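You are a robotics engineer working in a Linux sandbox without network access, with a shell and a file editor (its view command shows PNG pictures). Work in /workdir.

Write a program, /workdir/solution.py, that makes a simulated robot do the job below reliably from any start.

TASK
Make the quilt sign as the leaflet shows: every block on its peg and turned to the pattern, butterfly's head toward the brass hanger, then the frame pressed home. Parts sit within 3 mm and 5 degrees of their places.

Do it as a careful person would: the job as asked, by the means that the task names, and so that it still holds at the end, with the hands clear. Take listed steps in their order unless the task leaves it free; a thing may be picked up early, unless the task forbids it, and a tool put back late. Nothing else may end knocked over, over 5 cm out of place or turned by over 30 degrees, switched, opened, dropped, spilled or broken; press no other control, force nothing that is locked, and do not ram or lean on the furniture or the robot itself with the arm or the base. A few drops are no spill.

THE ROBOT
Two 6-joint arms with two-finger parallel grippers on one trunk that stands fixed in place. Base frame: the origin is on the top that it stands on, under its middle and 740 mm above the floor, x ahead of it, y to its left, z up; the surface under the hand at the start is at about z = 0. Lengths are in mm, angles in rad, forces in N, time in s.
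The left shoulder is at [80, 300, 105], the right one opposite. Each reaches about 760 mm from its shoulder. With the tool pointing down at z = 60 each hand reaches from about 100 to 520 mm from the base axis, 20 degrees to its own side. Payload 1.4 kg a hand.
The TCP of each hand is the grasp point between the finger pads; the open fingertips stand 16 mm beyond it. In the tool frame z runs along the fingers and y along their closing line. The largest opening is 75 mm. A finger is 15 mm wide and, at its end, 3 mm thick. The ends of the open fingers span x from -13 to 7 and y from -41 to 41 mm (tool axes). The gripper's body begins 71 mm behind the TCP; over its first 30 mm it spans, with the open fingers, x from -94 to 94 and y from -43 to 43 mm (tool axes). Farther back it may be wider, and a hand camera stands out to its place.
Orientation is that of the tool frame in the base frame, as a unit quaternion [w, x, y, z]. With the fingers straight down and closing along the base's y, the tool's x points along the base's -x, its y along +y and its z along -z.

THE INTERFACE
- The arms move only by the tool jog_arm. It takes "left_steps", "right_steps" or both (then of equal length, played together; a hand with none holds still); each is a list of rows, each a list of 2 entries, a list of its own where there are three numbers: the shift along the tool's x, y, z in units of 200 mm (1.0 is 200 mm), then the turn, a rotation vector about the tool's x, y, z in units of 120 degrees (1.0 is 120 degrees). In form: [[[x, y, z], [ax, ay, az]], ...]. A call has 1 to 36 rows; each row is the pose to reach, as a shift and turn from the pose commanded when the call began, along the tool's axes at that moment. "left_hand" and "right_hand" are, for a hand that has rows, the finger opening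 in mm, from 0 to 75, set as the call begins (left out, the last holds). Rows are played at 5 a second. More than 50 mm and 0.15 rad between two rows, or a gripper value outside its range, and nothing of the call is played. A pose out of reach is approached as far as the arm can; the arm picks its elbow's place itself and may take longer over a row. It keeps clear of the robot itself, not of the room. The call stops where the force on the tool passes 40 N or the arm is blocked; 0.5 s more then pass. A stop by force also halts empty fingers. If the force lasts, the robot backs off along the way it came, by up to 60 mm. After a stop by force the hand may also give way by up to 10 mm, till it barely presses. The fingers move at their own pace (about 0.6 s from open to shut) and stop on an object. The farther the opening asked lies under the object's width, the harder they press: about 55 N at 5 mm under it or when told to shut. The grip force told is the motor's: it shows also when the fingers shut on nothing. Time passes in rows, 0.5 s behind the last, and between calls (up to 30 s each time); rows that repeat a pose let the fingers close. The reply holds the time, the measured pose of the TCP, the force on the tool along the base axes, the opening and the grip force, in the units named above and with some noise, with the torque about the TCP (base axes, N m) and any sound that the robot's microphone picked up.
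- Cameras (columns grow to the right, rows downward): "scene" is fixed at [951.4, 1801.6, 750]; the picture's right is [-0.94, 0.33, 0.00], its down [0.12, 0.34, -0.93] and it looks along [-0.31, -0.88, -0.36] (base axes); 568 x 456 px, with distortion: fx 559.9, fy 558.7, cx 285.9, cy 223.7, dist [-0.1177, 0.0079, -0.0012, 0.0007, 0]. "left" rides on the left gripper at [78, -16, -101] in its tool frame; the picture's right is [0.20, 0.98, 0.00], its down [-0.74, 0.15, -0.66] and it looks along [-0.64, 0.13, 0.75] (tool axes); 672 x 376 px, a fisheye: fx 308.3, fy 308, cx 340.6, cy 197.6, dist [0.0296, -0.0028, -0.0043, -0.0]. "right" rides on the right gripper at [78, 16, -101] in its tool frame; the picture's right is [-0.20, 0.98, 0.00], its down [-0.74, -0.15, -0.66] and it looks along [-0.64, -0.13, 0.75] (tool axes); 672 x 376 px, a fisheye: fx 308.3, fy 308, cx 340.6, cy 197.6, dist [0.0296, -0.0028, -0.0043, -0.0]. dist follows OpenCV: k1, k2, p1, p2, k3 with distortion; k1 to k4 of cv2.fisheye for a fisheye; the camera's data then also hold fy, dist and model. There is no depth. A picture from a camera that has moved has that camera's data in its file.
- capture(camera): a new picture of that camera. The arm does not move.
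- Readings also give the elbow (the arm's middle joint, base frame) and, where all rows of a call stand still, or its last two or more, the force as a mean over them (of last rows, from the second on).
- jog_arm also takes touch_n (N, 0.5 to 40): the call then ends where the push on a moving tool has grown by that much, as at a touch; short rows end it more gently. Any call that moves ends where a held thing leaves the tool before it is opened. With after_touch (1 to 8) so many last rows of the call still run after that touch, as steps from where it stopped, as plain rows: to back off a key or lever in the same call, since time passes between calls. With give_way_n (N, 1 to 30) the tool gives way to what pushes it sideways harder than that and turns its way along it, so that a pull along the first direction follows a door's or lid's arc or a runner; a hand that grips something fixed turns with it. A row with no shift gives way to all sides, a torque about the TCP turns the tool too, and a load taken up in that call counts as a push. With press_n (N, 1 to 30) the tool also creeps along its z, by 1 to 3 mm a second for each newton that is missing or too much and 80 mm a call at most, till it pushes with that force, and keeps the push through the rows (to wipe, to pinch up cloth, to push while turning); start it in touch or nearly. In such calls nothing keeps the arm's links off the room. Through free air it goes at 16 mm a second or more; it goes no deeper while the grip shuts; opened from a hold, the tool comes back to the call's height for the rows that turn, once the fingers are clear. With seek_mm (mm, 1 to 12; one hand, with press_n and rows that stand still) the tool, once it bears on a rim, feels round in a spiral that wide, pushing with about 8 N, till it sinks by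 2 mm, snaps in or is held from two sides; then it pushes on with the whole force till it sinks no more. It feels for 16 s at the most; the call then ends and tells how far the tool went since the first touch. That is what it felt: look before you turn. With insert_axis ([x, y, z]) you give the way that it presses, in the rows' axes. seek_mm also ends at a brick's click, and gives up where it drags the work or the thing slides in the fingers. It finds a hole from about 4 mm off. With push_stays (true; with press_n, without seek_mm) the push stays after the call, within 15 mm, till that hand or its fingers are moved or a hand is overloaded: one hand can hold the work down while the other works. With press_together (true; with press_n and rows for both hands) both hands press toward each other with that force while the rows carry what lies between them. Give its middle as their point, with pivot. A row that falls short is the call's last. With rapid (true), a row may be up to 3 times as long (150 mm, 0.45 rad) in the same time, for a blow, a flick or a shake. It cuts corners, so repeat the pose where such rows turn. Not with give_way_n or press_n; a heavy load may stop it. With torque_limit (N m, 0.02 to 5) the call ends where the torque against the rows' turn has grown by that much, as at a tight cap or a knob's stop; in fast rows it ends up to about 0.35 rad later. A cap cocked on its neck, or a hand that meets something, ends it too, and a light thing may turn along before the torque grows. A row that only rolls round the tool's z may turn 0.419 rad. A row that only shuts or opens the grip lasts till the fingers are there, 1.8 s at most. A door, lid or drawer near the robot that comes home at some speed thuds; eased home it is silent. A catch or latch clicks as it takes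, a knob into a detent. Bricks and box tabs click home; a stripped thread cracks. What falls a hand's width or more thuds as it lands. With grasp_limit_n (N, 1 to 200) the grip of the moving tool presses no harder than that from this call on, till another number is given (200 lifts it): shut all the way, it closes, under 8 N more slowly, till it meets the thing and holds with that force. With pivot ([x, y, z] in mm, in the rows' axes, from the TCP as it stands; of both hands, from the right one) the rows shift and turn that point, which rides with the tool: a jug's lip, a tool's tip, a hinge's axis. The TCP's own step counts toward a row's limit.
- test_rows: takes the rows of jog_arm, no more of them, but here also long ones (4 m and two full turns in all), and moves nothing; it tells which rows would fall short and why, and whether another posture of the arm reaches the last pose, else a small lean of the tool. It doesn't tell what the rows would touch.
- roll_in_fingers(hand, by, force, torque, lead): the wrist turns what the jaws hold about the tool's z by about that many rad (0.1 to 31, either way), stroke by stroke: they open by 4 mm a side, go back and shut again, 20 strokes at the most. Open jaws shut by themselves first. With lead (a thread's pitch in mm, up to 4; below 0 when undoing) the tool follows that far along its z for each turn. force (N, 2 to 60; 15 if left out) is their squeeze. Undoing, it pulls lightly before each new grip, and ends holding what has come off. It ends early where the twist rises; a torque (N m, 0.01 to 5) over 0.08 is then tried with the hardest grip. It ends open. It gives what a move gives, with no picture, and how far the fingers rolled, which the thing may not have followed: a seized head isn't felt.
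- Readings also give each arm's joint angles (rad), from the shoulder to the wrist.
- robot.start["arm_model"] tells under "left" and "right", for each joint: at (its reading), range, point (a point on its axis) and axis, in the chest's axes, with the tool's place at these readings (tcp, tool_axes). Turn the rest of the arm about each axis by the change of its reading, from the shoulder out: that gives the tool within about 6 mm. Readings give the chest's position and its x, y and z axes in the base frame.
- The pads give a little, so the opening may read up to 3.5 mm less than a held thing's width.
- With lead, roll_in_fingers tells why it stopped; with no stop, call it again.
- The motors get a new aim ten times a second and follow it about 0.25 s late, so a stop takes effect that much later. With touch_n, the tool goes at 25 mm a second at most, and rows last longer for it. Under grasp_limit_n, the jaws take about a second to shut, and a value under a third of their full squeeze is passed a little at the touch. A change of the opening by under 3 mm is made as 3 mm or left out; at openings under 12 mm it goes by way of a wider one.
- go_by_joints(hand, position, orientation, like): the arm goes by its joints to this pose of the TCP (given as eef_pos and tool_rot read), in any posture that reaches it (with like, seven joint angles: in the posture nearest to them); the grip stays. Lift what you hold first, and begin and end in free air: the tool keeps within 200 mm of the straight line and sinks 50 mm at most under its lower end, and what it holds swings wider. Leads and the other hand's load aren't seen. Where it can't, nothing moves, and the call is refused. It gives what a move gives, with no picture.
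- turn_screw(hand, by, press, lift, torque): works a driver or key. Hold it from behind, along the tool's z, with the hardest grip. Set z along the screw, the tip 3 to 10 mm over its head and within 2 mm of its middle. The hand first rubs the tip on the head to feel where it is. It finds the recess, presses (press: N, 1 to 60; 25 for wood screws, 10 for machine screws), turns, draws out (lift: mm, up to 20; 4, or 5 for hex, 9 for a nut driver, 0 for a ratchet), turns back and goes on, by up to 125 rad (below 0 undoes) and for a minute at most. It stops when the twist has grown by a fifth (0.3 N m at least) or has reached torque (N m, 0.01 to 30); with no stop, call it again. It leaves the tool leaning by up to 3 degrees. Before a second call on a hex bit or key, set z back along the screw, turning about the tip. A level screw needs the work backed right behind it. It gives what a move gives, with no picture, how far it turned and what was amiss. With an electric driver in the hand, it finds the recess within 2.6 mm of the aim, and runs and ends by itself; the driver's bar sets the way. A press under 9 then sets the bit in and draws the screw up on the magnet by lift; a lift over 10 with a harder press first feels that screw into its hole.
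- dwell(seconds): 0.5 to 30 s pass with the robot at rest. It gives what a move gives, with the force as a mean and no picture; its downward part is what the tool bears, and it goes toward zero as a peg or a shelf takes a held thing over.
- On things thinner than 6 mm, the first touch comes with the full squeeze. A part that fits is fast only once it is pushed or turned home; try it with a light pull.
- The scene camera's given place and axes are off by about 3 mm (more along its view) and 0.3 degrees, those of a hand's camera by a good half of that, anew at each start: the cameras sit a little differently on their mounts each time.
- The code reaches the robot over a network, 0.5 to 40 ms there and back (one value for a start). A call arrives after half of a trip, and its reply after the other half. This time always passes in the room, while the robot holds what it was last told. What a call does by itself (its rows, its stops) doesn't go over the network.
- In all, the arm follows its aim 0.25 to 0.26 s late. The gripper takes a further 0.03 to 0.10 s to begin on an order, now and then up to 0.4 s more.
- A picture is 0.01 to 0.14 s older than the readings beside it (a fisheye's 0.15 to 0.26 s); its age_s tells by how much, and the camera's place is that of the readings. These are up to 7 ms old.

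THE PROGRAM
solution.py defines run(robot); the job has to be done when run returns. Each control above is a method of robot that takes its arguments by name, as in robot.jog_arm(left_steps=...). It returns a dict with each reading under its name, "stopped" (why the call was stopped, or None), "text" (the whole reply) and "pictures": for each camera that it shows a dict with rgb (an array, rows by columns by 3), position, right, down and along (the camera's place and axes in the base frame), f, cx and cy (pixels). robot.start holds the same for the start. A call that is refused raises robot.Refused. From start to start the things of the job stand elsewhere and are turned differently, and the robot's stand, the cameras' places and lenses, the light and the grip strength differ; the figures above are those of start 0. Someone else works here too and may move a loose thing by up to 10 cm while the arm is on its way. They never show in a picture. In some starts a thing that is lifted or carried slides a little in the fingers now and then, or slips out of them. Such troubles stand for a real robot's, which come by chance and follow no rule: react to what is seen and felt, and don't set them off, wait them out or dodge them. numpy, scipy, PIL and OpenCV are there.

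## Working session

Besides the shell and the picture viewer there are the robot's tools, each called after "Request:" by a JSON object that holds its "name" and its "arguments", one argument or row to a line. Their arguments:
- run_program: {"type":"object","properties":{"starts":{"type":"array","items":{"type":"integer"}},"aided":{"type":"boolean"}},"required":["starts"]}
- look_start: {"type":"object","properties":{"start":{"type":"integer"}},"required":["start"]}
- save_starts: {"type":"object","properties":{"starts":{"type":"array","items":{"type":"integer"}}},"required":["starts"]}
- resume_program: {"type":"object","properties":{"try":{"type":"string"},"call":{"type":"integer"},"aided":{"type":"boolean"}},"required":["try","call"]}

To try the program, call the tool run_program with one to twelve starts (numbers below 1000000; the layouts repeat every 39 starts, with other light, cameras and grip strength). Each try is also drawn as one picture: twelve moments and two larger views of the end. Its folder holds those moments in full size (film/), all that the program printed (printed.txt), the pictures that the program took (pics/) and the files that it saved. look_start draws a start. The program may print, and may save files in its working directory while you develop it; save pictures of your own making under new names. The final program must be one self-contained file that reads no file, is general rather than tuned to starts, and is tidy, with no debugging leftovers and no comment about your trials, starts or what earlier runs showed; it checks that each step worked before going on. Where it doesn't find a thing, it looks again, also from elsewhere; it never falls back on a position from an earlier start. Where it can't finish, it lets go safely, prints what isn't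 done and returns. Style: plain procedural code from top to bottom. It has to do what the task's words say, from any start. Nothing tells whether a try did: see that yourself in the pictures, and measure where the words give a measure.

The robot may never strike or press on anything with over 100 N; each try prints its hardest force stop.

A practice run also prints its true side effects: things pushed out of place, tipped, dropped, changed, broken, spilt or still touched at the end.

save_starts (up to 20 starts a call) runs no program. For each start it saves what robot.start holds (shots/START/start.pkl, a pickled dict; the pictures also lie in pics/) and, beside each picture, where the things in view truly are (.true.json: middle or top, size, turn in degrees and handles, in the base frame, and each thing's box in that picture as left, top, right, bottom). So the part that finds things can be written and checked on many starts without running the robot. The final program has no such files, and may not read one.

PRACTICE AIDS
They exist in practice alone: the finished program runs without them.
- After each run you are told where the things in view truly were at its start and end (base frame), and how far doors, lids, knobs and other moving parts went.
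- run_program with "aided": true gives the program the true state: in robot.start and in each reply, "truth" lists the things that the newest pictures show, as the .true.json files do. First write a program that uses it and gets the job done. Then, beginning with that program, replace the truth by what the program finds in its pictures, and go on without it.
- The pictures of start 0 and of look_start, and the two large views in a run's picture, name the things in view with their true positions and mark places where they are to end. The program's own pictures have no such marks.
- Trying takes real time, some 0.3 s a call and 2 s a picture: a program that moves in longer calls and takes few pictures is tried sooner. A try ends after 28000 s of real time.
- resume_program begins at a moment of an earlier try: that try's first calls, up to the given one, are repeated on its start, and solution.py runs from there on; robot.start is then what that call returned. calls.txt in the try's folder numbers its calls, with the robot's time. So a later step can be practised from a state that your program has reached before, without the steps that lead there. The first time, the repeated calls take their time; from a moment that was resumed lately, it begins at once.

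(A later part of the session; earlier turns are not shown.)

View /workdir/v/a.png

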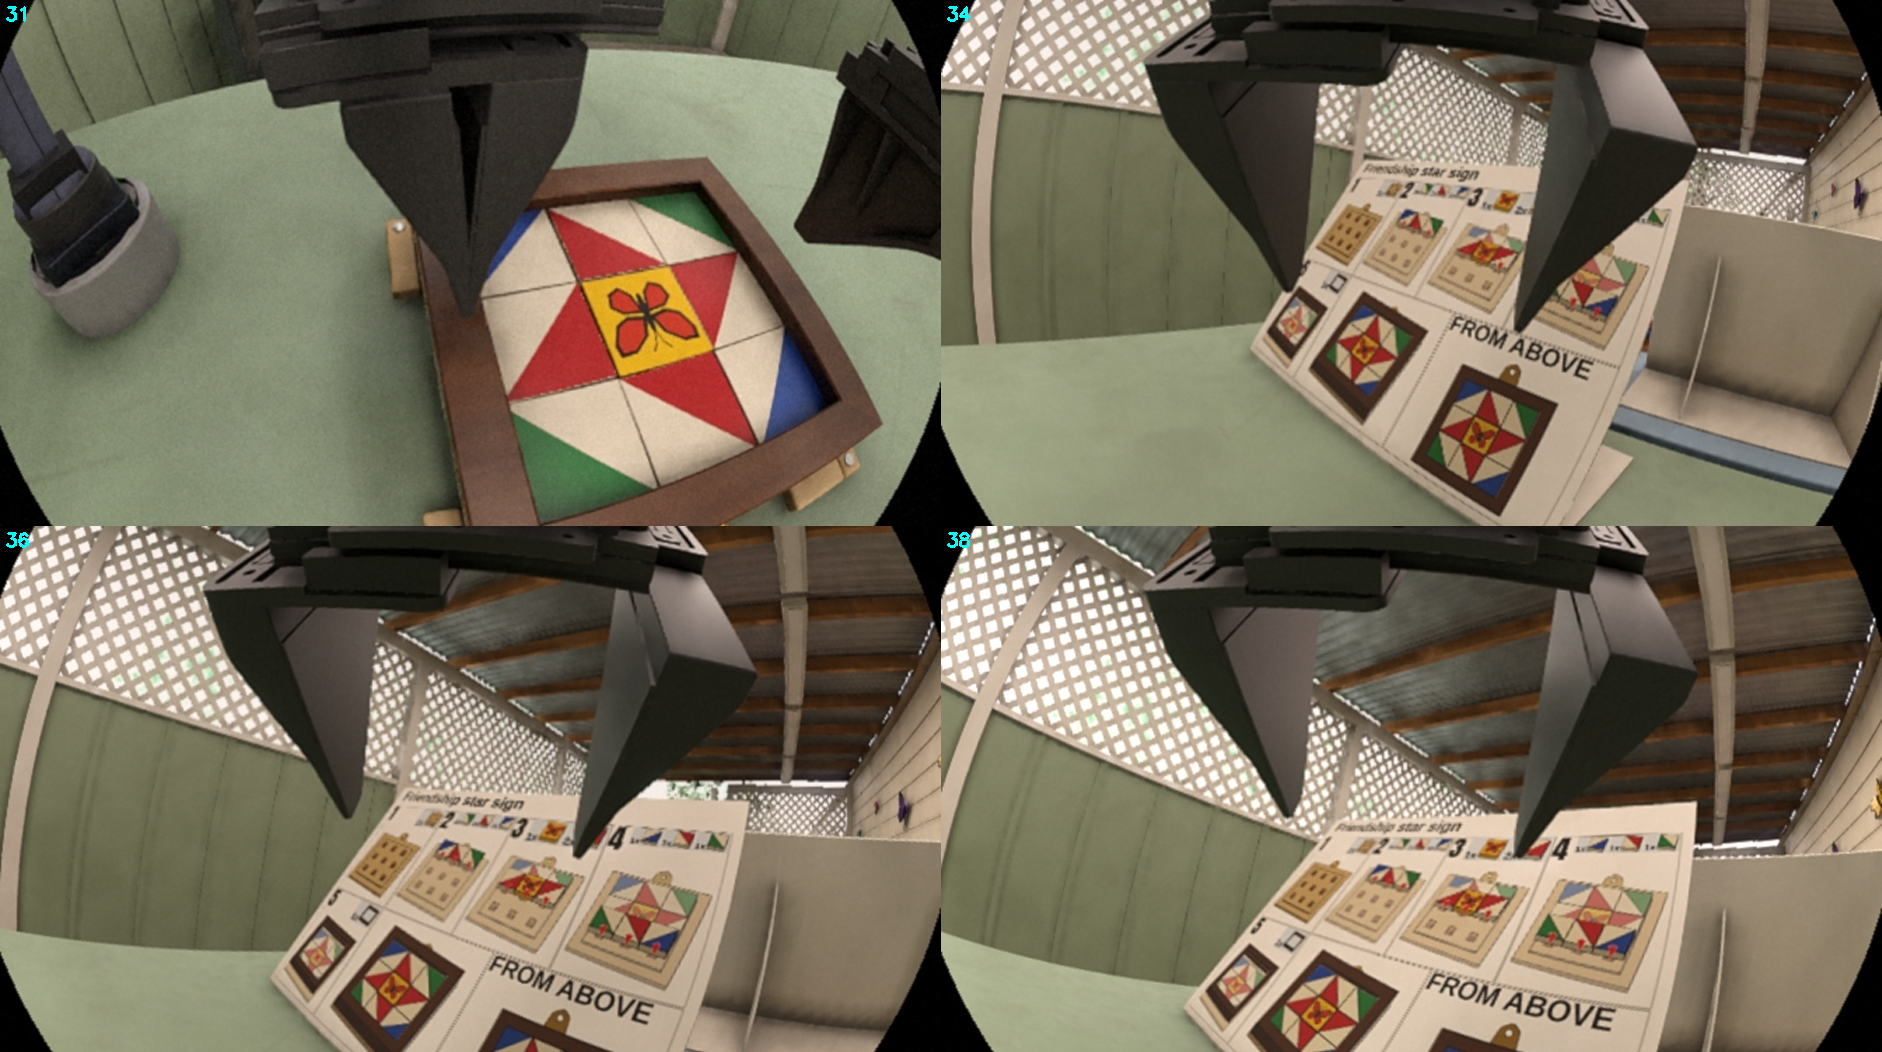

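```bash
cd /workdir && wc -l src/*.py dev/*.py && cat build.sh && cat src/a_geom.py src/b_vision.py
```

```text
   104 src/a_geom.py
   408 src/b_vision.py
   139 src/c_arm.py
   222 src/d_world.py
   142 src/e_plan.py
   112 src/f_move.py
   211 src/g_work.py
   114 src/h_frame.py
    48 src/z_run.py
    25 dev/base0.py
    29 dev/cal1.py
    59 dev/cal2.py
    23 dev/cam.py
    19 dev/chroma.py
    19 dev/debug.py
    23 dev/dig.py
    22 dev/e1.py
    20 dev/e2.py
    25 dev/e3.py
    17 dev/fing.py
    48 dev/fing2.py
    24 dev/kin0.py
    22 dev/lay.py
    31 dev/lib.py
    15 dev/logwrap.py
     4 dev/p1.py
    10 dev/t_all.py
    41 dev/t_arm.py
    28 dev/t_arm2.py
    21 dev/t_arm3.py
    17 dev/t_bb.py
    34 dev/t_bf.py
    20 dev/t_blocks.py
    10 dev/t_col.py
     7 dev/t_f2.py
    10 dev/t_f3.py
    19 dev/t_f4.py
    14 dev/t_fly.py
    10 dev/t_fr.py
    14 dev/t_fr2.py
     8 dev/t_gr.py
    13 dev/t_pg.py
    30 dev/t_plan.py
     6 dev/t_press.py
    18 dev/util.py
    46 dev/x0.py
    47 dev/x1.py
    10 dev/x2.py
    24 dev/x3.py
  2382 total
#!/bin/bash
# usage: build.sh extra files... ; concatenates src and the extras into solution.py
cd /workdir; cat src/*.py "$@" > solution.py; python3 -m py_compile solution.py && rm -rf __pycache__
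import cv2
import numpy as np
from scipy import ndimage
from scipy.spatial.transform import Rotation

DEG = np.pi / 180
QUARTER = np.pi / 2
HANDS = ("left", "right")
SIDE = {"left": 1, "right": -1}

# The parts, in mm. A block's frame lies in the middle of its underside, with the painted corner
# toward (+x, +y) or the butterfly's head toward +y. The board's +y points at the hanger.
BLOCK_HALF, BLOCK_TOP = 24.0, 20.0
BOARD_HALF, RIM_TOP, FIELD_HALF, FIELD_TOP = 92.8, 11.7, 75.0, 17.0
PITCH, PEG_HALF, PEG_TIP_HALF, PEG_SHOULDER, PEG_TOP = 49.0, 8.0, 5.5, 25.1, 28.0
FRAME_HALF, FRAME_INNER, FRAME_TOP = 93.0, 71.2, 35.0
FRAME_WALL = (FRAME_HALF + FRAME_INNER) / 2
SIGN_TOP = FIELD_TOP + BLOCK_TOP

# The leaflet's friendship star, row by row from the hanger: (column, row) -> (kind, quarter turns).
PATTERN = {(-1, 1): ("blue", 1), (0, 1): ("red", 2), (1, 1): ("green", 0),
           (-1, 0): ("red", 3), (0, 0): ("butterfly", 0), (1, 0): ("red", 1),
           (-1, -1): ("green", 2), (0, -1): ("red", 0), (1, -1): ("blue", 3)}

# The left hand in its tool frame; the right one is its mirror image.
TIP = np.array([-2.0, 0.0, 16.0])
CAMERA_AT = np.array([77.7, -16.1, -101.8])
CAMERA_AXES = np.array([[0.2028, 0.9792, 0.0], [-0.7385, 0.1530, -0.6566], [-0.6430, 0.1332, 0.7542]]).T
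FINGER_OUTLINES = np.array([
    [[6.85, -24.18, -63.36], [9.26, -23.59, -56.91], [7.13, -6.93, -14.47], [9.02, -1.93, 12.7],
     [2.85, -0.45, 16.06], [-12.12, 0.3, 7.52], [-60.69, -2.89, -46.92]],
    [[5.62, 22.9, -69.78], [6.69, 21.67, -48.36], [6.42, 7.17, -13.07], [6.27, 2.35, 14.3],
     [4.53, 0.52, 16.11], [-6.46, -0.53, 13.27], [-48.95, 2.07, -33.82]]])


# ---------------------------------------------------------------- rigid motions

def turn(axis, angle):
    """Rotation matrices about x, y or z (0, 1 or 2) for an angle or an array of angles."""
    angle = np.asarray(angle, float)
    i, j = (axis + 1) % 3, (axis + 2) % 3
    R = np.zeros(angle.shape + (3, 3))
    R[..., axis, axis] = 1
    R[..., i, i] = R[..., j, j] = np.cos(angle)
    R[..., j, i] = np.sin(angle)
    R[..., i, j] = -np.sin(angle)
    return R


def pose(R, p):
    R, p = np.asarray(R, float), np.asarray(p, float)
    T = np.zeros(np.broadcast_shapes(R.shape[:-2], p.shape[:-1]) + (4, 4))
    T[..., :3, :3], T[..., :3, 3], T[..., 3, 3] = R, p, 1
    return T


def flat(x, y, z, yaw=0.0):
    return pose(turn(2, yaw), [x, y, z])


def inverse(T):
    return np.linalg.inv(T)


def apply(T, points):
    return np.asarray(points, float) @ T[:3, :3].T + T[:3, 3]


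def from_step(step):
    return pose(Rotation.from_rotvec(step[3:]).as_matrix(), step[:3])


def to_step(T):
    return np.r_[T[:3, 3], Rotation.from_matrix(T[:3, :3]).as_rotvec()]


def yaw_of(T):
    return np.arctan2(T[1, 0] - T[0, 1], T[0, 0] + T[1, 1])


def lean_of(T):
    return np.arccos(np.clip(T[2, 2], -1, 1))


def levelled(T, z=0.0):
    return flat(T[0, 3], T[1, 3], z, yaw_of(T))


def wrap(angle, period=2 * np.pi):
    return (angle + period / 2) % period - period / 2


def apart(A, B):
    return np.hypot(*(A[:2, 3] - B[:2, 3]))


def spread(across, up, lean_deg, yaw_deg):
    """The information matrix of a pose that is known to within these standard deviations."""
    return np.diag(1 / np.array([across, across, up, lean_deg * DEG, lean_deg * DEG, yaw_deg * DEG]) ** 2)


def slot_pose(slot):
    return flat(slot[0] * PITCH, slot[1] * PITCH, FIELD_TOP, PATTERN[slot][1] * QUARTER)


# ---------------------------------------------------------------- pictures

def project(view, points):
    """Pixels of points that are given in the frame of a fisheye camera."""
    k = view["dist"]
    r = np.hypot(points[..., 0], points[..., 1]) + 1e-9
    t = np.arctan2(r, points[..., 2])
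    t2 = np.minimum(t * t, 2.5)
    scale = t * (1 + t2 * (k[0] + t2 * (k[1] + t2 * (k[2] + t2 * k[3])))) / r
    return np.stack([view["cx"] + view["f"] * scale * points[..., 0],
                     view["cy"] + view["fy"] * scale * points[..., 1]], -1)


def rays(view, pixels):
    k = view["dist"]
    x, y = (pixels[..., 0] - view["cx"]) / view["f"], (pixels[..., 1] - view["cy"]) / view["fy"]
    d = np.hypot(x, y) + 1e-9
    t = d
    for _ in range(6):
        t2 = t * t
        t = d / (1 + t2 * (k[0] + t2 * (k[1] + t2 * (k[2] + t2 * k[3]))))
    return np.stack([np.sin(t) * x / d, np.sin(t) * y / d, np.cos(t)], -1)


def sample(image, pixels):
    grid = pixels.reshape(len(pixels), -1, 2).astype(np.float32)
    values = cv2.remap(image, grid[..., 0], grid[..., 1], cv2.INTER_LINEAR)
    return values.reshape(pixels.shape[:-1] + image.shape[2:])


def nominal_mount(hand):
    mirror = np.diag([1, SIDE[hand], 1])
    axes = mirror @ CAMERA_AXES @ np.diag([SIDE[hand], 1, 1])
    return pose(Rotation.from_matrix(axes).as_matrix(), mirror @ CAMERA_AT)


def finger_outlines(hand, gap):
    return (FINGER_OUTLINES + np.array([[[0, -gap / 2, 0]], [[0, gap / 2, 0]]])) * [1, SIDE[hand], 1]


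def table_tint(rgb):
    """Where the green table top lies in this camera's (log R/G, log B/G)."""
    soft = cv2.GaussianBlur(rgb.astype(np.float32), (0, 0), 2) + 8
    u, v = np.log(soft[..., 0] / soft[..., 1]), np.log(soft[..., 2] / soft[..., 1])
    near = (u > -0.18) & (u < 0.07) & (v > -0.38) & (v < -0.12) & (soft[..., 1] > 65)
    return np.array([np.median(u[near]), np.median(v[near])]) if near.any() else np.array([-0.03, -0.24])


def make_view(picture, hand, gap, mount, tint):
    """A hand's picture with its colour layers and the mask of what the gripper leaves in sight."""
    view = {key: picture[key] for key in ("f", "fy", "cx", "cy", "dist")}
    view["image"] = picture["rgb"].astype(np.float32)
    soft = cv2.GaussianBlur(view["image"], (0, 0), 0.9) + 8
    u = np.log(soft[..., 0] / soft[..., 1]) - tint[0]
    v = np.log(soft[..., 2] / soft[..., 1]) - tint[1]
    light = soft.max(2)
    layers = {"red": (u > 0.42) & (v > 0.02 - 0.25 * (u - 0.42)) & (light > 50),
              "green": (u < -0.17) & (v < 0.0) & (light > 30),
              "blue": (v > 0.46) & (light > 30),
              "butterfly": (v < -0.42 - 0.2 * np.maximum(u, 0)) & (light > 50),
              "brass": (v < -0.36 - 0.2 * np.maximum(u, 0)) & (light > 45),
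              "table": (u > -0.12) & (u < 0.07) & (abs(v) < 0.13) & (light > 55),
              "peg": (u > 0.34) & (u < 0.8) & (v < 0.05) & (v > -0.6),
              "frame": (u > 0.25) & (u < 0.7) & (v < 0.2) & (v > -0.4) & (light < 175)}
    view.update({name: layer.astype(np.float32) for name, layer in layers.items()})
    view.update(redness=u.astype(np.float32), blueness=v.astype(np.float32), light=light)
    height, width = light.shape
    clear = np.zeros((height, width), np.uint8)
    cv2.circle(clear, (round(view["cx"]), round(view["cy"])), round(1.07 * view["f"]), 1, -1)
    clear[[0, -1]] = clear[:, [0, -1]] = 0
    body = np.array([[8, -25 - gap / 2, -66], [8, 25 + gap / 2, -66]])
    for outline in list(finger_outlines(hand, gap)) + [body]:
        steps = np.linspace(0, len(outline) - 1, 30)
        dense = np.stack([np.interp(steps, np.arange(len(outline)), c) for c in outline.T], -1)
        pixels = project(view, apply(inverse(mount), dense))
        pixels = np.vstack([[pixels[0, 0], height], pixels, [pixels[-1, 0], height]])
        cv2.fillPoly(clear, [np.round(pixels).astype(np.int32)], 0)
    view["clear"] = cv2.erode(clear, np.ones((7, 7), np.uint8)).astype(np.float32)
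    return view


# ---------------------------------------------------------------- fitting edge models to a picture

# What the inner side of an edge looks like against the outer one, as weights of log R, G and B.
ANY, LIGHTER, DARKER = (0, 0, 0), (1, 1, 1), (-1, -1, -1)
CONTRAST = {"red": (1, -1, 0), "green": (-1, 1, 0), "blue": (-1, 0, 1), "butterfly": (1, 0, -1)}
PAINT_INSET, BEVEL = 0.35, 0.6
WING_OUTLINE = np.array([[3.4, -12.8], [8.4, -17.8], [14.5, -14.8], [16.2, -8.0], [10.8, -2.4],
                         [16.8, 1.4], [21.2, 10.6], [20.2, 16.5], [12.5, 16.3], [4.2, 9.6]])


def edge(a, b, count, contrast, weight=1.0, margin=0.1):
    """Points along an edge as rows: place, direction, contrast, weight. Its inner side lies to the left."""
    a, b = np.array(a, float), np.array(b, float)
    places = a + np.linspace(margin, 1 - margin, count)[:, None] * (b - a)
    rest = np.r_[(b - a) / np.linalg.norm(b - a), contrast, weight]
    return np.hstack([places, np.tile(rest, (count, 1))])


def moved_edges(T, edges):
    return np.hstack([apply(T, edges[:, :3]), edges[:, 3:6] @ T[:3, :3].T, edges[:, 6:]])


def box(T, half, top):
    return T @ flat(0, 0, top / 2), np.array([half, half, top / 2]) if np.isscalar(half) else np.r_[half, top / 2]


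def unhidden(edges, eye, boxes):
    """The edge points that none of the boxes covers from this eye point."""
    keep = np.ones(len(edges), bool)
    for T, half in boxes:
        start = apply(inverse(T), eye)
        way = apply(inverse(T), edges[:, :3]) - start + 1e-9
        low, high = (-half - 1.2 - start) / way, (half + 1.2 - start) / way
        enter, leave = np.minimum(low, high).max(1), np.maximum(low, high).min(1)
        keep &= ~((enter < leave) & (enter < 1) & (leave > 0))
    return edges[keep]


def block_edges(kind, eye):
    h, top = BLOCK_HALF, BLOCK_TOP
    if kind == "butterfly":
        wing = np.c_[WING_OUTLINE, np.full(len(WING_OUTLINE), top)]
        parts = [edge(a, b, 2, DARKER, 0.5, 0.3) for line in (wing, wing[::-1] * [-1, 1, 1]) for a, b in zip(line, line[1:])]
    else:
        parts = [edge([-h, h, top], [h, -h, top], 14, DARKER)]
    facing = [(eye @ turn(2, k * QUARTER))[0] - h for k in range(4)]
    for k in range(4):
        turned_away = facing[k] < 0.1 * eye[2]
        if kind != "butterfly" and k < 2:
            side = [edge([h - PAINT_INSET, -h, top], [h - PAINT_INSET, h, top], 10, CONTRAST[kind])]
        elif kind == "butterfly" and turned_away:
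            side = [edge([h, -h, top], [h, h, top], 10, CONTRAST[kind])]
        else:
            in_shadow = turned_away and np.linalg.norm(eye) < 185
            side = [edge([h, -h, top], [h, h, top], 10, ANY if in_shadow else LIGHTER)]
        if facing[k] > 0.25 * eye[2]:
            side.append(edge([h, -h, 0], [h, h, 0], 8, ANY, 0.3))
            if facing[(k + 1) % 4] < 0:
                side.append(edge([h, h, 0], [h, h, top], 3, ANY, 0.3, 0.25))
            if facing[k - 1] < 0:
                side.append(edge([h, -h, top], [h, -h, 0], 3, ANY, 0.3, 0.25))
        parts.append(moved_edges(flat(0, 0, 0, k * QUARTER), np.vstack(side)))
    return np.vstack(parts)


def peg_edges(eye):
    corners = np.array([[x * half, y * half, z] for x in (-1, 1) for y in (-1, 1) for half, z in
                        ((PEG_HALF, FIELD_TOP), (PEG_HALF, PEG_SHOULDER), (PEG_TIP_HALF, PEG_TOP))])
    seen = (corners - eye)[:, :2] / (eye[2] - corners[:, 2:])
    hull = cv2.convexHull(seen.astype(np.float32), returnPoints=False)[:, 0]
    pairs = [(corners[i], corners[j]) for i, j in zip(hull, np.roll(hull, -1))]
    return np.vstack([edge(a, b, 3, DARKER, margin=0.25) for a, b in pairs if np.linalg.norm(a - b) > 9])


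def board_edges(placed, eye):
    """The board's rim, its bare pegs and the blocks on it; placed maps slots to their blocks' poses."""
    rim = edge([BOARD_HALF, -55, RIM_TOP], [BOARD_HALF, 55, RIM_TOP], 20, LIGHTER, 0.7, 0.0)
    parts = [moved_edges(flat(0, 0, 0, k * QUARTER), rim) for k in range(4)]
    for slot in PATTERN:
        if slot not in placed:
            T = flat(slot[0] * PITCH, slot[1] * PITCH, 0)
            parts.append(moved_edges(T, peg_edges(eye - T[:3, 3])))
    boxes = {slot: box(T, BLOCK_HALF, BLOCK_TOP) for slot, T in placed.items()}
    parts = [unhidden(np.vstack(parts), eye, boxes.values())]
    for slot, T in placed.items():
        own = moved_edges(T, block_edges(PATTERN[slot][0], apply(inverse(T), eye)))
        own[:, 9] *= 0.3
        parts.append(unhidden(own, eye, [b for other, b in boxes.items() if other != slot]))
    return np.vstack(parts)


def frame_edges(eye):
    parts, top = [], FRAME_TOP
    for k in range(4):
        along = (eye @ turn(2, k * QUARTER))[0]
        a, outer = (FRAME_HALF - BEVEL, LIGHTER) if along > FRAME_HALF + 10 else (FRAME_HALF, CONTRAST["red"])
        b, inner = (FRAME_INNER + BEVEL, LIGHTER) if along < FRAME_INNER - 10 else (FRAME_INNER, CONTRAST["red"])
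        side = [edge([a, -a, top], [a, a, top], 24, outer, margin=0.04), edge([b, b, top], [b, -b, top], 20, inner, margin=0.05)]
        if along > FRAME_HALF + 0.15 * eye[2]:
            side.append(edge([FRAME_HALF, -a, 0], [FRAME_HALF, a, 0], 16, DARKER, 0.4))
        parts.append(moved_edges(flat(0, 0, 0, k * QUARTER), np.vstack(side)))
    return np.vstack(parts)


def find_edges(view, edges, reach_mm, mask=True):
    """For edge points in the camera's frame: which are in sight, which were found, and where."""
    pixels = project(view, edges[:, :3])
    along = project(view, edges[:, :3] + 0.01 * edges[:, 3:6]) - pixels
    along /= np.linalg.norm(along, axis=1)[:, None] + 1e-12
    inward = np.c_[along[:, 1], -along[:, 0]]
    reach = np.clip(reach_mm * view["f"] / np.linalg.norm(edges[:, :3], axis=1), 1.5, 16)[:, None]
    offsets = np.arange(-np.ceil(reach.max()) - 3, np.ceil(reach.max()) + 3.1, 0.5)
    lines = pixels[:, None] + offsets[:, None] * inward[:, None]
    colours = sum(sample(view["image"], lines + k * along[:, None]) for k in (-1, 0, 1)) / 3
    slope = 2 * np.linalg.norm(ndimage.gaussian_filter1d(colours, 1.4, axis=1, order=1), axis=2)
    logs = np.log(colours + 8)
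    agrees = np.einsum("nsc,nc->ns", np.roll(logs, -3, 1) - np.roll(logs, 3, 1), edges[:, 6:9]) >= 0
    clear = sample(view["clear"], lines) > 0.5 if mask else np.ones(slope.shape, bool)
    peak = (slope > np.roll(slope, 1, 1)) & (slope >= np.roll(slope, -1, 1)) & (slope > 7)
    score = np.sqrt(slope) * np.exp(-0.5 * (offsets / reach) ** 2) * (peak & agrees & clear & (abs(offsets) <= reach))
    rows, best = np.arange(len(edges)), score.argmax(1).clip(1, len(offsets) - 2)
    before, at, after = slope[rows, best - 1], slope[rows, best], slope[rows, best + 1]
    shift = offsets[best] + 0.25 * np.clip((before - after) / (before - 2 * at + after - 1e-9), -2, 2)
    return clear[:, len(offsets) // 2], score[rows, best] > 0, pixels + shift[:, None] * inward, inward


def fit_model(view, model, guess, prior, reaches, boxes=(), mask=True):
    """Refines a thing's pose in the camera's frame. model(eye) gives its edges, boxes may hide some.
    Gives the pose, what the picture tells of it, and the share and number of edge points that fit."""
    T, info, share, count = guess, np.zeros((6, 6)), 0.0, 0
    for reach in reaches:
        edges = model(inverse(T)[:3, 3])
        edges = unhidden(edges, inverse(T)[:3, 3], [(inverse(T) @ B, half) for B, half in boxes])
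        if len(edges) < 6:
            return {"pose": guess, "info": info * 0, "share": 0.0, "count": 0}
        in_sight, found, pixels, inward = find_edges(view, moved_edges(T, edges), reach, mask)
        points = edges[:, :3]
        scale = np.maximum(0.5, 0.3 * reach * view["f"] / np.linalg.norm(apply(T, points), axis=1))
        nudges = [from_step(step) for step in np.eye(6) * 1e-4]
        for _ in range(4):
            errors = np.array([((project(view, apply(T @ N, points)) - pixels) * inward).sum(1)
                               for N in [np.eye(4)] + nudges])
            J = (errors[1:] - errors[0]).T / 1e-4
            weights = edges[:, 9] * found * in_sight / (1 + (errors[0] / scale) ** 2) / 0.4 ** 2
            info = J.T @ (weights[:, None] * J)
            pull = J.T @ (weights * errors[0]) + prior @ to_step(inverse(guess) @ T)
            T = T @ from_step(-np.linalg.solve(info + prior, pull))
        fits = found & in_sight & (abs(errors[0]) < 0.9)
        share, count = edges[fits, 9].sum() / max(edges[in_sight, 9].sum(), 1e-9), int(fits.sum())
    return {"pose": T, "info": info, "share": share, "count": count}


def measure_mount(view, hand, gap):
    """The camera's true place on the hand, from where it sees the open fingers."""
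    parts = []
    for outline, sense in zip(finger_outlines(hand, gap), (-SIDE[hand], SIDE[hand])):
        for k, count in ((1, 12), (2, 8), (4, 3), (5, 14)):
            parts.append(edge(*outline[k:k + 2][::sense], count, DARKER))
        parts.append(edge(*outline[3:5][::sense], 2, DARKER, margin=0.4))
    fit = fit_model(view, lambda eye: np.vstack(parts), inverse(nominal_mount(hand)), spread(3, 3, 0.05, 0.05),
                    (4, 2, 1, 0.6), mask=False)
    return inverse(fit["pose"]), fit["share"]


# ---------------------------------------------------------------- finding things in top views

def top_view(view, camera, layers, centre, half, cell, z):
    """The named layers as seen from above on the plane at z, and where that plane is in sight."""
    steps = np.arange(-half, half + cell / 2, cell)
    x, y = np.meshgrid(centre[0] + steps, centre[1] + steps)
    points = apply(inverse(camera), np.stack([x, y, np.full(x.shape, z)], -1))
    pixels = project(view, points)
    return np.stack([sample(view[name], pixels) for name in layers], -1), sample(view["clear"], pixels)


def upright_view(view, camera, layer, centre, half, cell, low, high):
    """A top view of what shows the layer's colour both at the low and at the high level."""
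    levels = [top_view(view, camera, [layer], centre, half, cell, z) for z in (low, high)]
    return np.minimum(*[shown[..., 0] * clear for shown, clear in levels])


def best_match(image, shape, size, centre, cell, yaws):
    """The score and pose with which the weights shape(x, y) fit a top view best."""
    steps = np.arange(-(size // cell), size // cell + 1) * cell
    x, y = np.meshgrid(steps, steps)
    best = (-np.inf, None)
    for yaw in yaws:
        c, s = np.cos(yaw), np.sin(yaw)
        weights = shape(c * x + s * y, c * y - s * x).astype(np.float32)
        scores = cv2.matchTemplate(image.astype(np.float32), weights / abs(weights).sum(), cv2.TM_CCORR)
        row, column = np.unravel_index(scores.argmax(), scores.shape)
        if scores[row, column] > best[0]:
            shift = (np.array([column, row]) - (len(scores) - 1) / 2) * cell
            best = (scores[row, column], flat(centre[0] + shift[0], centre[1] + shift[1], 0, yaw))
    return best


def triangle_shape(x, y):
    depth = np.minimum(BLOCK_HALF - np.maximum(x, y), (x + y) / np.sqrt(2))
    return np.where(depth > 0, 1.0, -1.0 * ((depth > -7) & (np.hypot(x, y) < 40)))


def wings(x, y):
    upper = np.hypot((0.74 * (abs(x) - 12) + 0.67 * (y - 8)) / 11.5, (0.74 * (y - 8) - 0.67 * (abs(x) - 12)) / 6.5)
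    return (upper < 1) | (np.hypot((abs(x) - 9) / 6.3, (y + 10) / 7.3) < 1) | ((abs(x) < 2) & (abs(y + 1) < 10))


def butterfly_shape(x, y):
    square = np.maximum(abs(x), abs(y))
    return np.where(square < BLOCK_HALF, 1.0 - 2.0 * wings(x, y), -0.3 * (square < BLOCK_HALF + 6))


def on_top(view, T, layer, keep):
    """Samples of a layer on the part keep(x, y) of a block's top, as far as it is in sight."""
    x, y = (a.ravel() for a in np.meshgrid(*[np.arange(-21, 22, 2.0)] * 2))
    pixels = project(view, apply(T, np.c_[x, y, np.full(len(x), BLOCK_TOP)][keep(x, y)]))
    return sample(view[layer], pixels)[sample(view["clear"], pixels) > 0.5]


def face_score(view, T, kind):
    """From -1 to 1: how well the top of a block at this pose shows the kind's pattern, turned that way."""
    if kind == "butterfly":
        painted = on_top(view, T, kind, lambda x, y: ~wings(x, y) & (wings(x, -y) | wings(y, x) | wings(y, -x)))
        plain = on_top(view, T, kind, lambda x, y: wings(x, y) & ~(wings(x, -y) & wings(y, x) & wings(y, -x)))
    else:
        painted = on_top(view, T, kind, lambda x, y: x + y > 5)
        plain = on_top(view, T, kind, lambda x, y: x + y < -5)
    return painted.mean() - plain.mean() if min(len(painted), len(plain)) > 20 else 0.0


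def table_around(view, T, half):
    """The share of bare table in a ring around a thing."""
    angles = np.arange(0, 2 * np.pi, 0.1)
    ring = np.c_[np.cos(angles), np.sin(angles), 0 * angles]
    ring *= (half + 7) / abs(ring).max(1)[:, None]
    ring = unhidden(ring, inverse(T)[:3, 3], [box(np.eye(4), half, BLOCK_TOP)])
    pixels = project(view, apply(T, ring))
    values = sample(view["table"], pixels)[sample(view["clear"], pixels) > 0.5]
    return values.mean() if len(values) > 5 else 0.0


def fit_thing(view, kind, guess, prior, reaches=(4, 2.5, 1.2, 0.7), boxes=()):
    """A fit of a block or of the frame, which also tells whether it is to be trusted."""
    if kind == "frame":
        fit = fit_model(view, frame_edges, guess, prior, reaches, boxes)
        fit["good"] = fit["share"] > 0.78 and fit["count"] >= 40
    else:
        fit = fit_model(view, lambda eye: block_edges(kind, eye), guess, prior, reaches, boxes)
        fit["face"] = face_score(view, fit["pose"], kind)
        fit["good"] = fit["share"] > 0.7 and fit["count"] >= 26 and fit["face"] > (0.25 if kind == "butterfly" else 0.35)
    fit.update(kind=kind, range=np.linalg.norm(fit["pose"][:3, 3]))
    return fit


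def find_blocks(view, camera, prior, base_z=0.0):
    """The blocks that lie face up at about this height, each as a fit with its pose in the camera's frame."""
    found = []
    for kind in ("butterfly", "red", "green", "blue"):
        mask = (view[kind] * view["clear"] * view["light"] > 60).astype(np.uint8)
        if kind == "butterfly":
            mask = cv2.morphologyEx(mask, cv2.MORPH_CLOSE, np.ones((5, 5), np.uint8))
        _, _, stats, middles = cv2.connectedComponentsWithStats(mask)
        for area, middle in zip(stats[1:, 4], middles[1:]):
            ray = camera[:3, :3] @ rays(view, middle)
            if area < 30 or ray[2] > -0.3:
                continue
            distance = (base_z + BLOCK_TOP - camera[2, 3]) / ray[2]
            centre = camera[:3, 3] + distance * ray
            size = area * (distance / view["f"]) ** 2 / -ray[2]
            if not 350 < size < (6000 if kind == "butterfly" else 2600) or distance > 750:
                continue
            layer, clear = top_view(view, camera, [kind], centre, 70, 2, base_z + BLOCK_TOP)
            shape = butterfly_shape if kind == "butterfly" else triangle_shape
            score, T = best_match((2 * layer[..., 0] - 1) * clear, shape, 42, centre, 2, np.arange(0, 360, 5) * DEG)
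            if score < 0.35:
                continue
            fit = fit_thing(view, kind, inverse(camera) @ flat(0, 0, base_z) @ T, prior)
            new = all(np.linalg.norm((fit["pose"] - other["pose"])[:3, 3]) > 35 for other in found)
            if fit["good"] and new and (kind == "butterfly" or fit["face"] > 0.6):
                found.append(fit)
    return found


def peg_shape(x, y):
    on_peg = np.maximum(abs(wrap(x, PITCH)), abs(wrap(y, PITCH))) < PEG_HALF + 1
    square = np.maximum(abs(x), abs(y))
    return np.where(on_peg & (square < FIELD_HALF), 1.0, -0.13 * (square < BOARD_HALF))


def hanger_scores(view, T):
    """For each quarter turn of a board, how much brass shows where its hanger would then be."""
    x, y = (a.ravel() for a in np.meshgrid(np.arange(-14, 15, 2.0), BOARD_HALF + np.arange(6, 34, 2.0)))
    places = [apply(T @ flat(0, 0, 0, k * QUARTER), np.c_[x, y, np.full(len(x), 3.0)]) for k in range(4)]
    return np.array([(sample(view["brass"], project(view, p)) * sample(view["clear"], project(view, p))).mean()
                     for p in places])


def find_board(view, camera, prior):
    """The bare board as a fit, in any of its four turns, or None."""
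    centre = camera[:2, 3] + 200 * camera[:2, 2]
    image = upright_view(view, camera, "peg", centre, 480, 4, FIELD_TOP + 3, PEG_SHOULDER)
    score, T = best_match(image, peg_shape, 132, centre, 4, np.arange(0, 90, 4) * DEG)
    if score < 0.1:
        return None
    fit = fit_model(view, lambda eye: board_edges({}, eye), inverse(camera) @ T, prior, (8, 6, 4, 2.5, 1.2, 0.7))
    fit.update(kind="board", match=score, range=np.linalg.norm(fit["pose"][:3, 3]))
    return fit if fit["share"] > 0.6 and fit["count"] >= 80 else None


def frame_shape(x, y):
    square = np.maximum(abs(x), abs(y))
    ring = (square < FRAME_HALF + 2) & (square > FRAME_INNER - 2)
    return np.where(ring, 1.0, -0.4 * ((square < FRAME_INNER - 8) | (abs(square - FRAME_HALF - 14) < 6)))


def find_frame(view, camera):
    """The frame on the table as a fit, in any of its four turns, or None."""
    centre = camera[:2, 3] + 250 * camera[:2, 2]
    image = upright_view(view, camera, "frame", centre, 520, 4, 2, FRAME_TOP - 2)
    score, T = best_match(image, frame_shape, 176, centre, 4, np.arange(0, 90, 4) * DEG)
    if score < 0.12:
        return None
    fits = [fit_thing(view, "frame", inverse(camera) @ T @ flat(x, y, 0), spread(30, 0.5, 0.2, 10), (10, 7, 4, 2.5, 1.2))
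            for x, y in ((0, 0), (14, 0), (-14, 0), (0, 14), (0, -14))]
    fit = max(fits, key=lambda f: f["share"])
    return fit if fit["good"] and fit["count"] >= 70 else None
```

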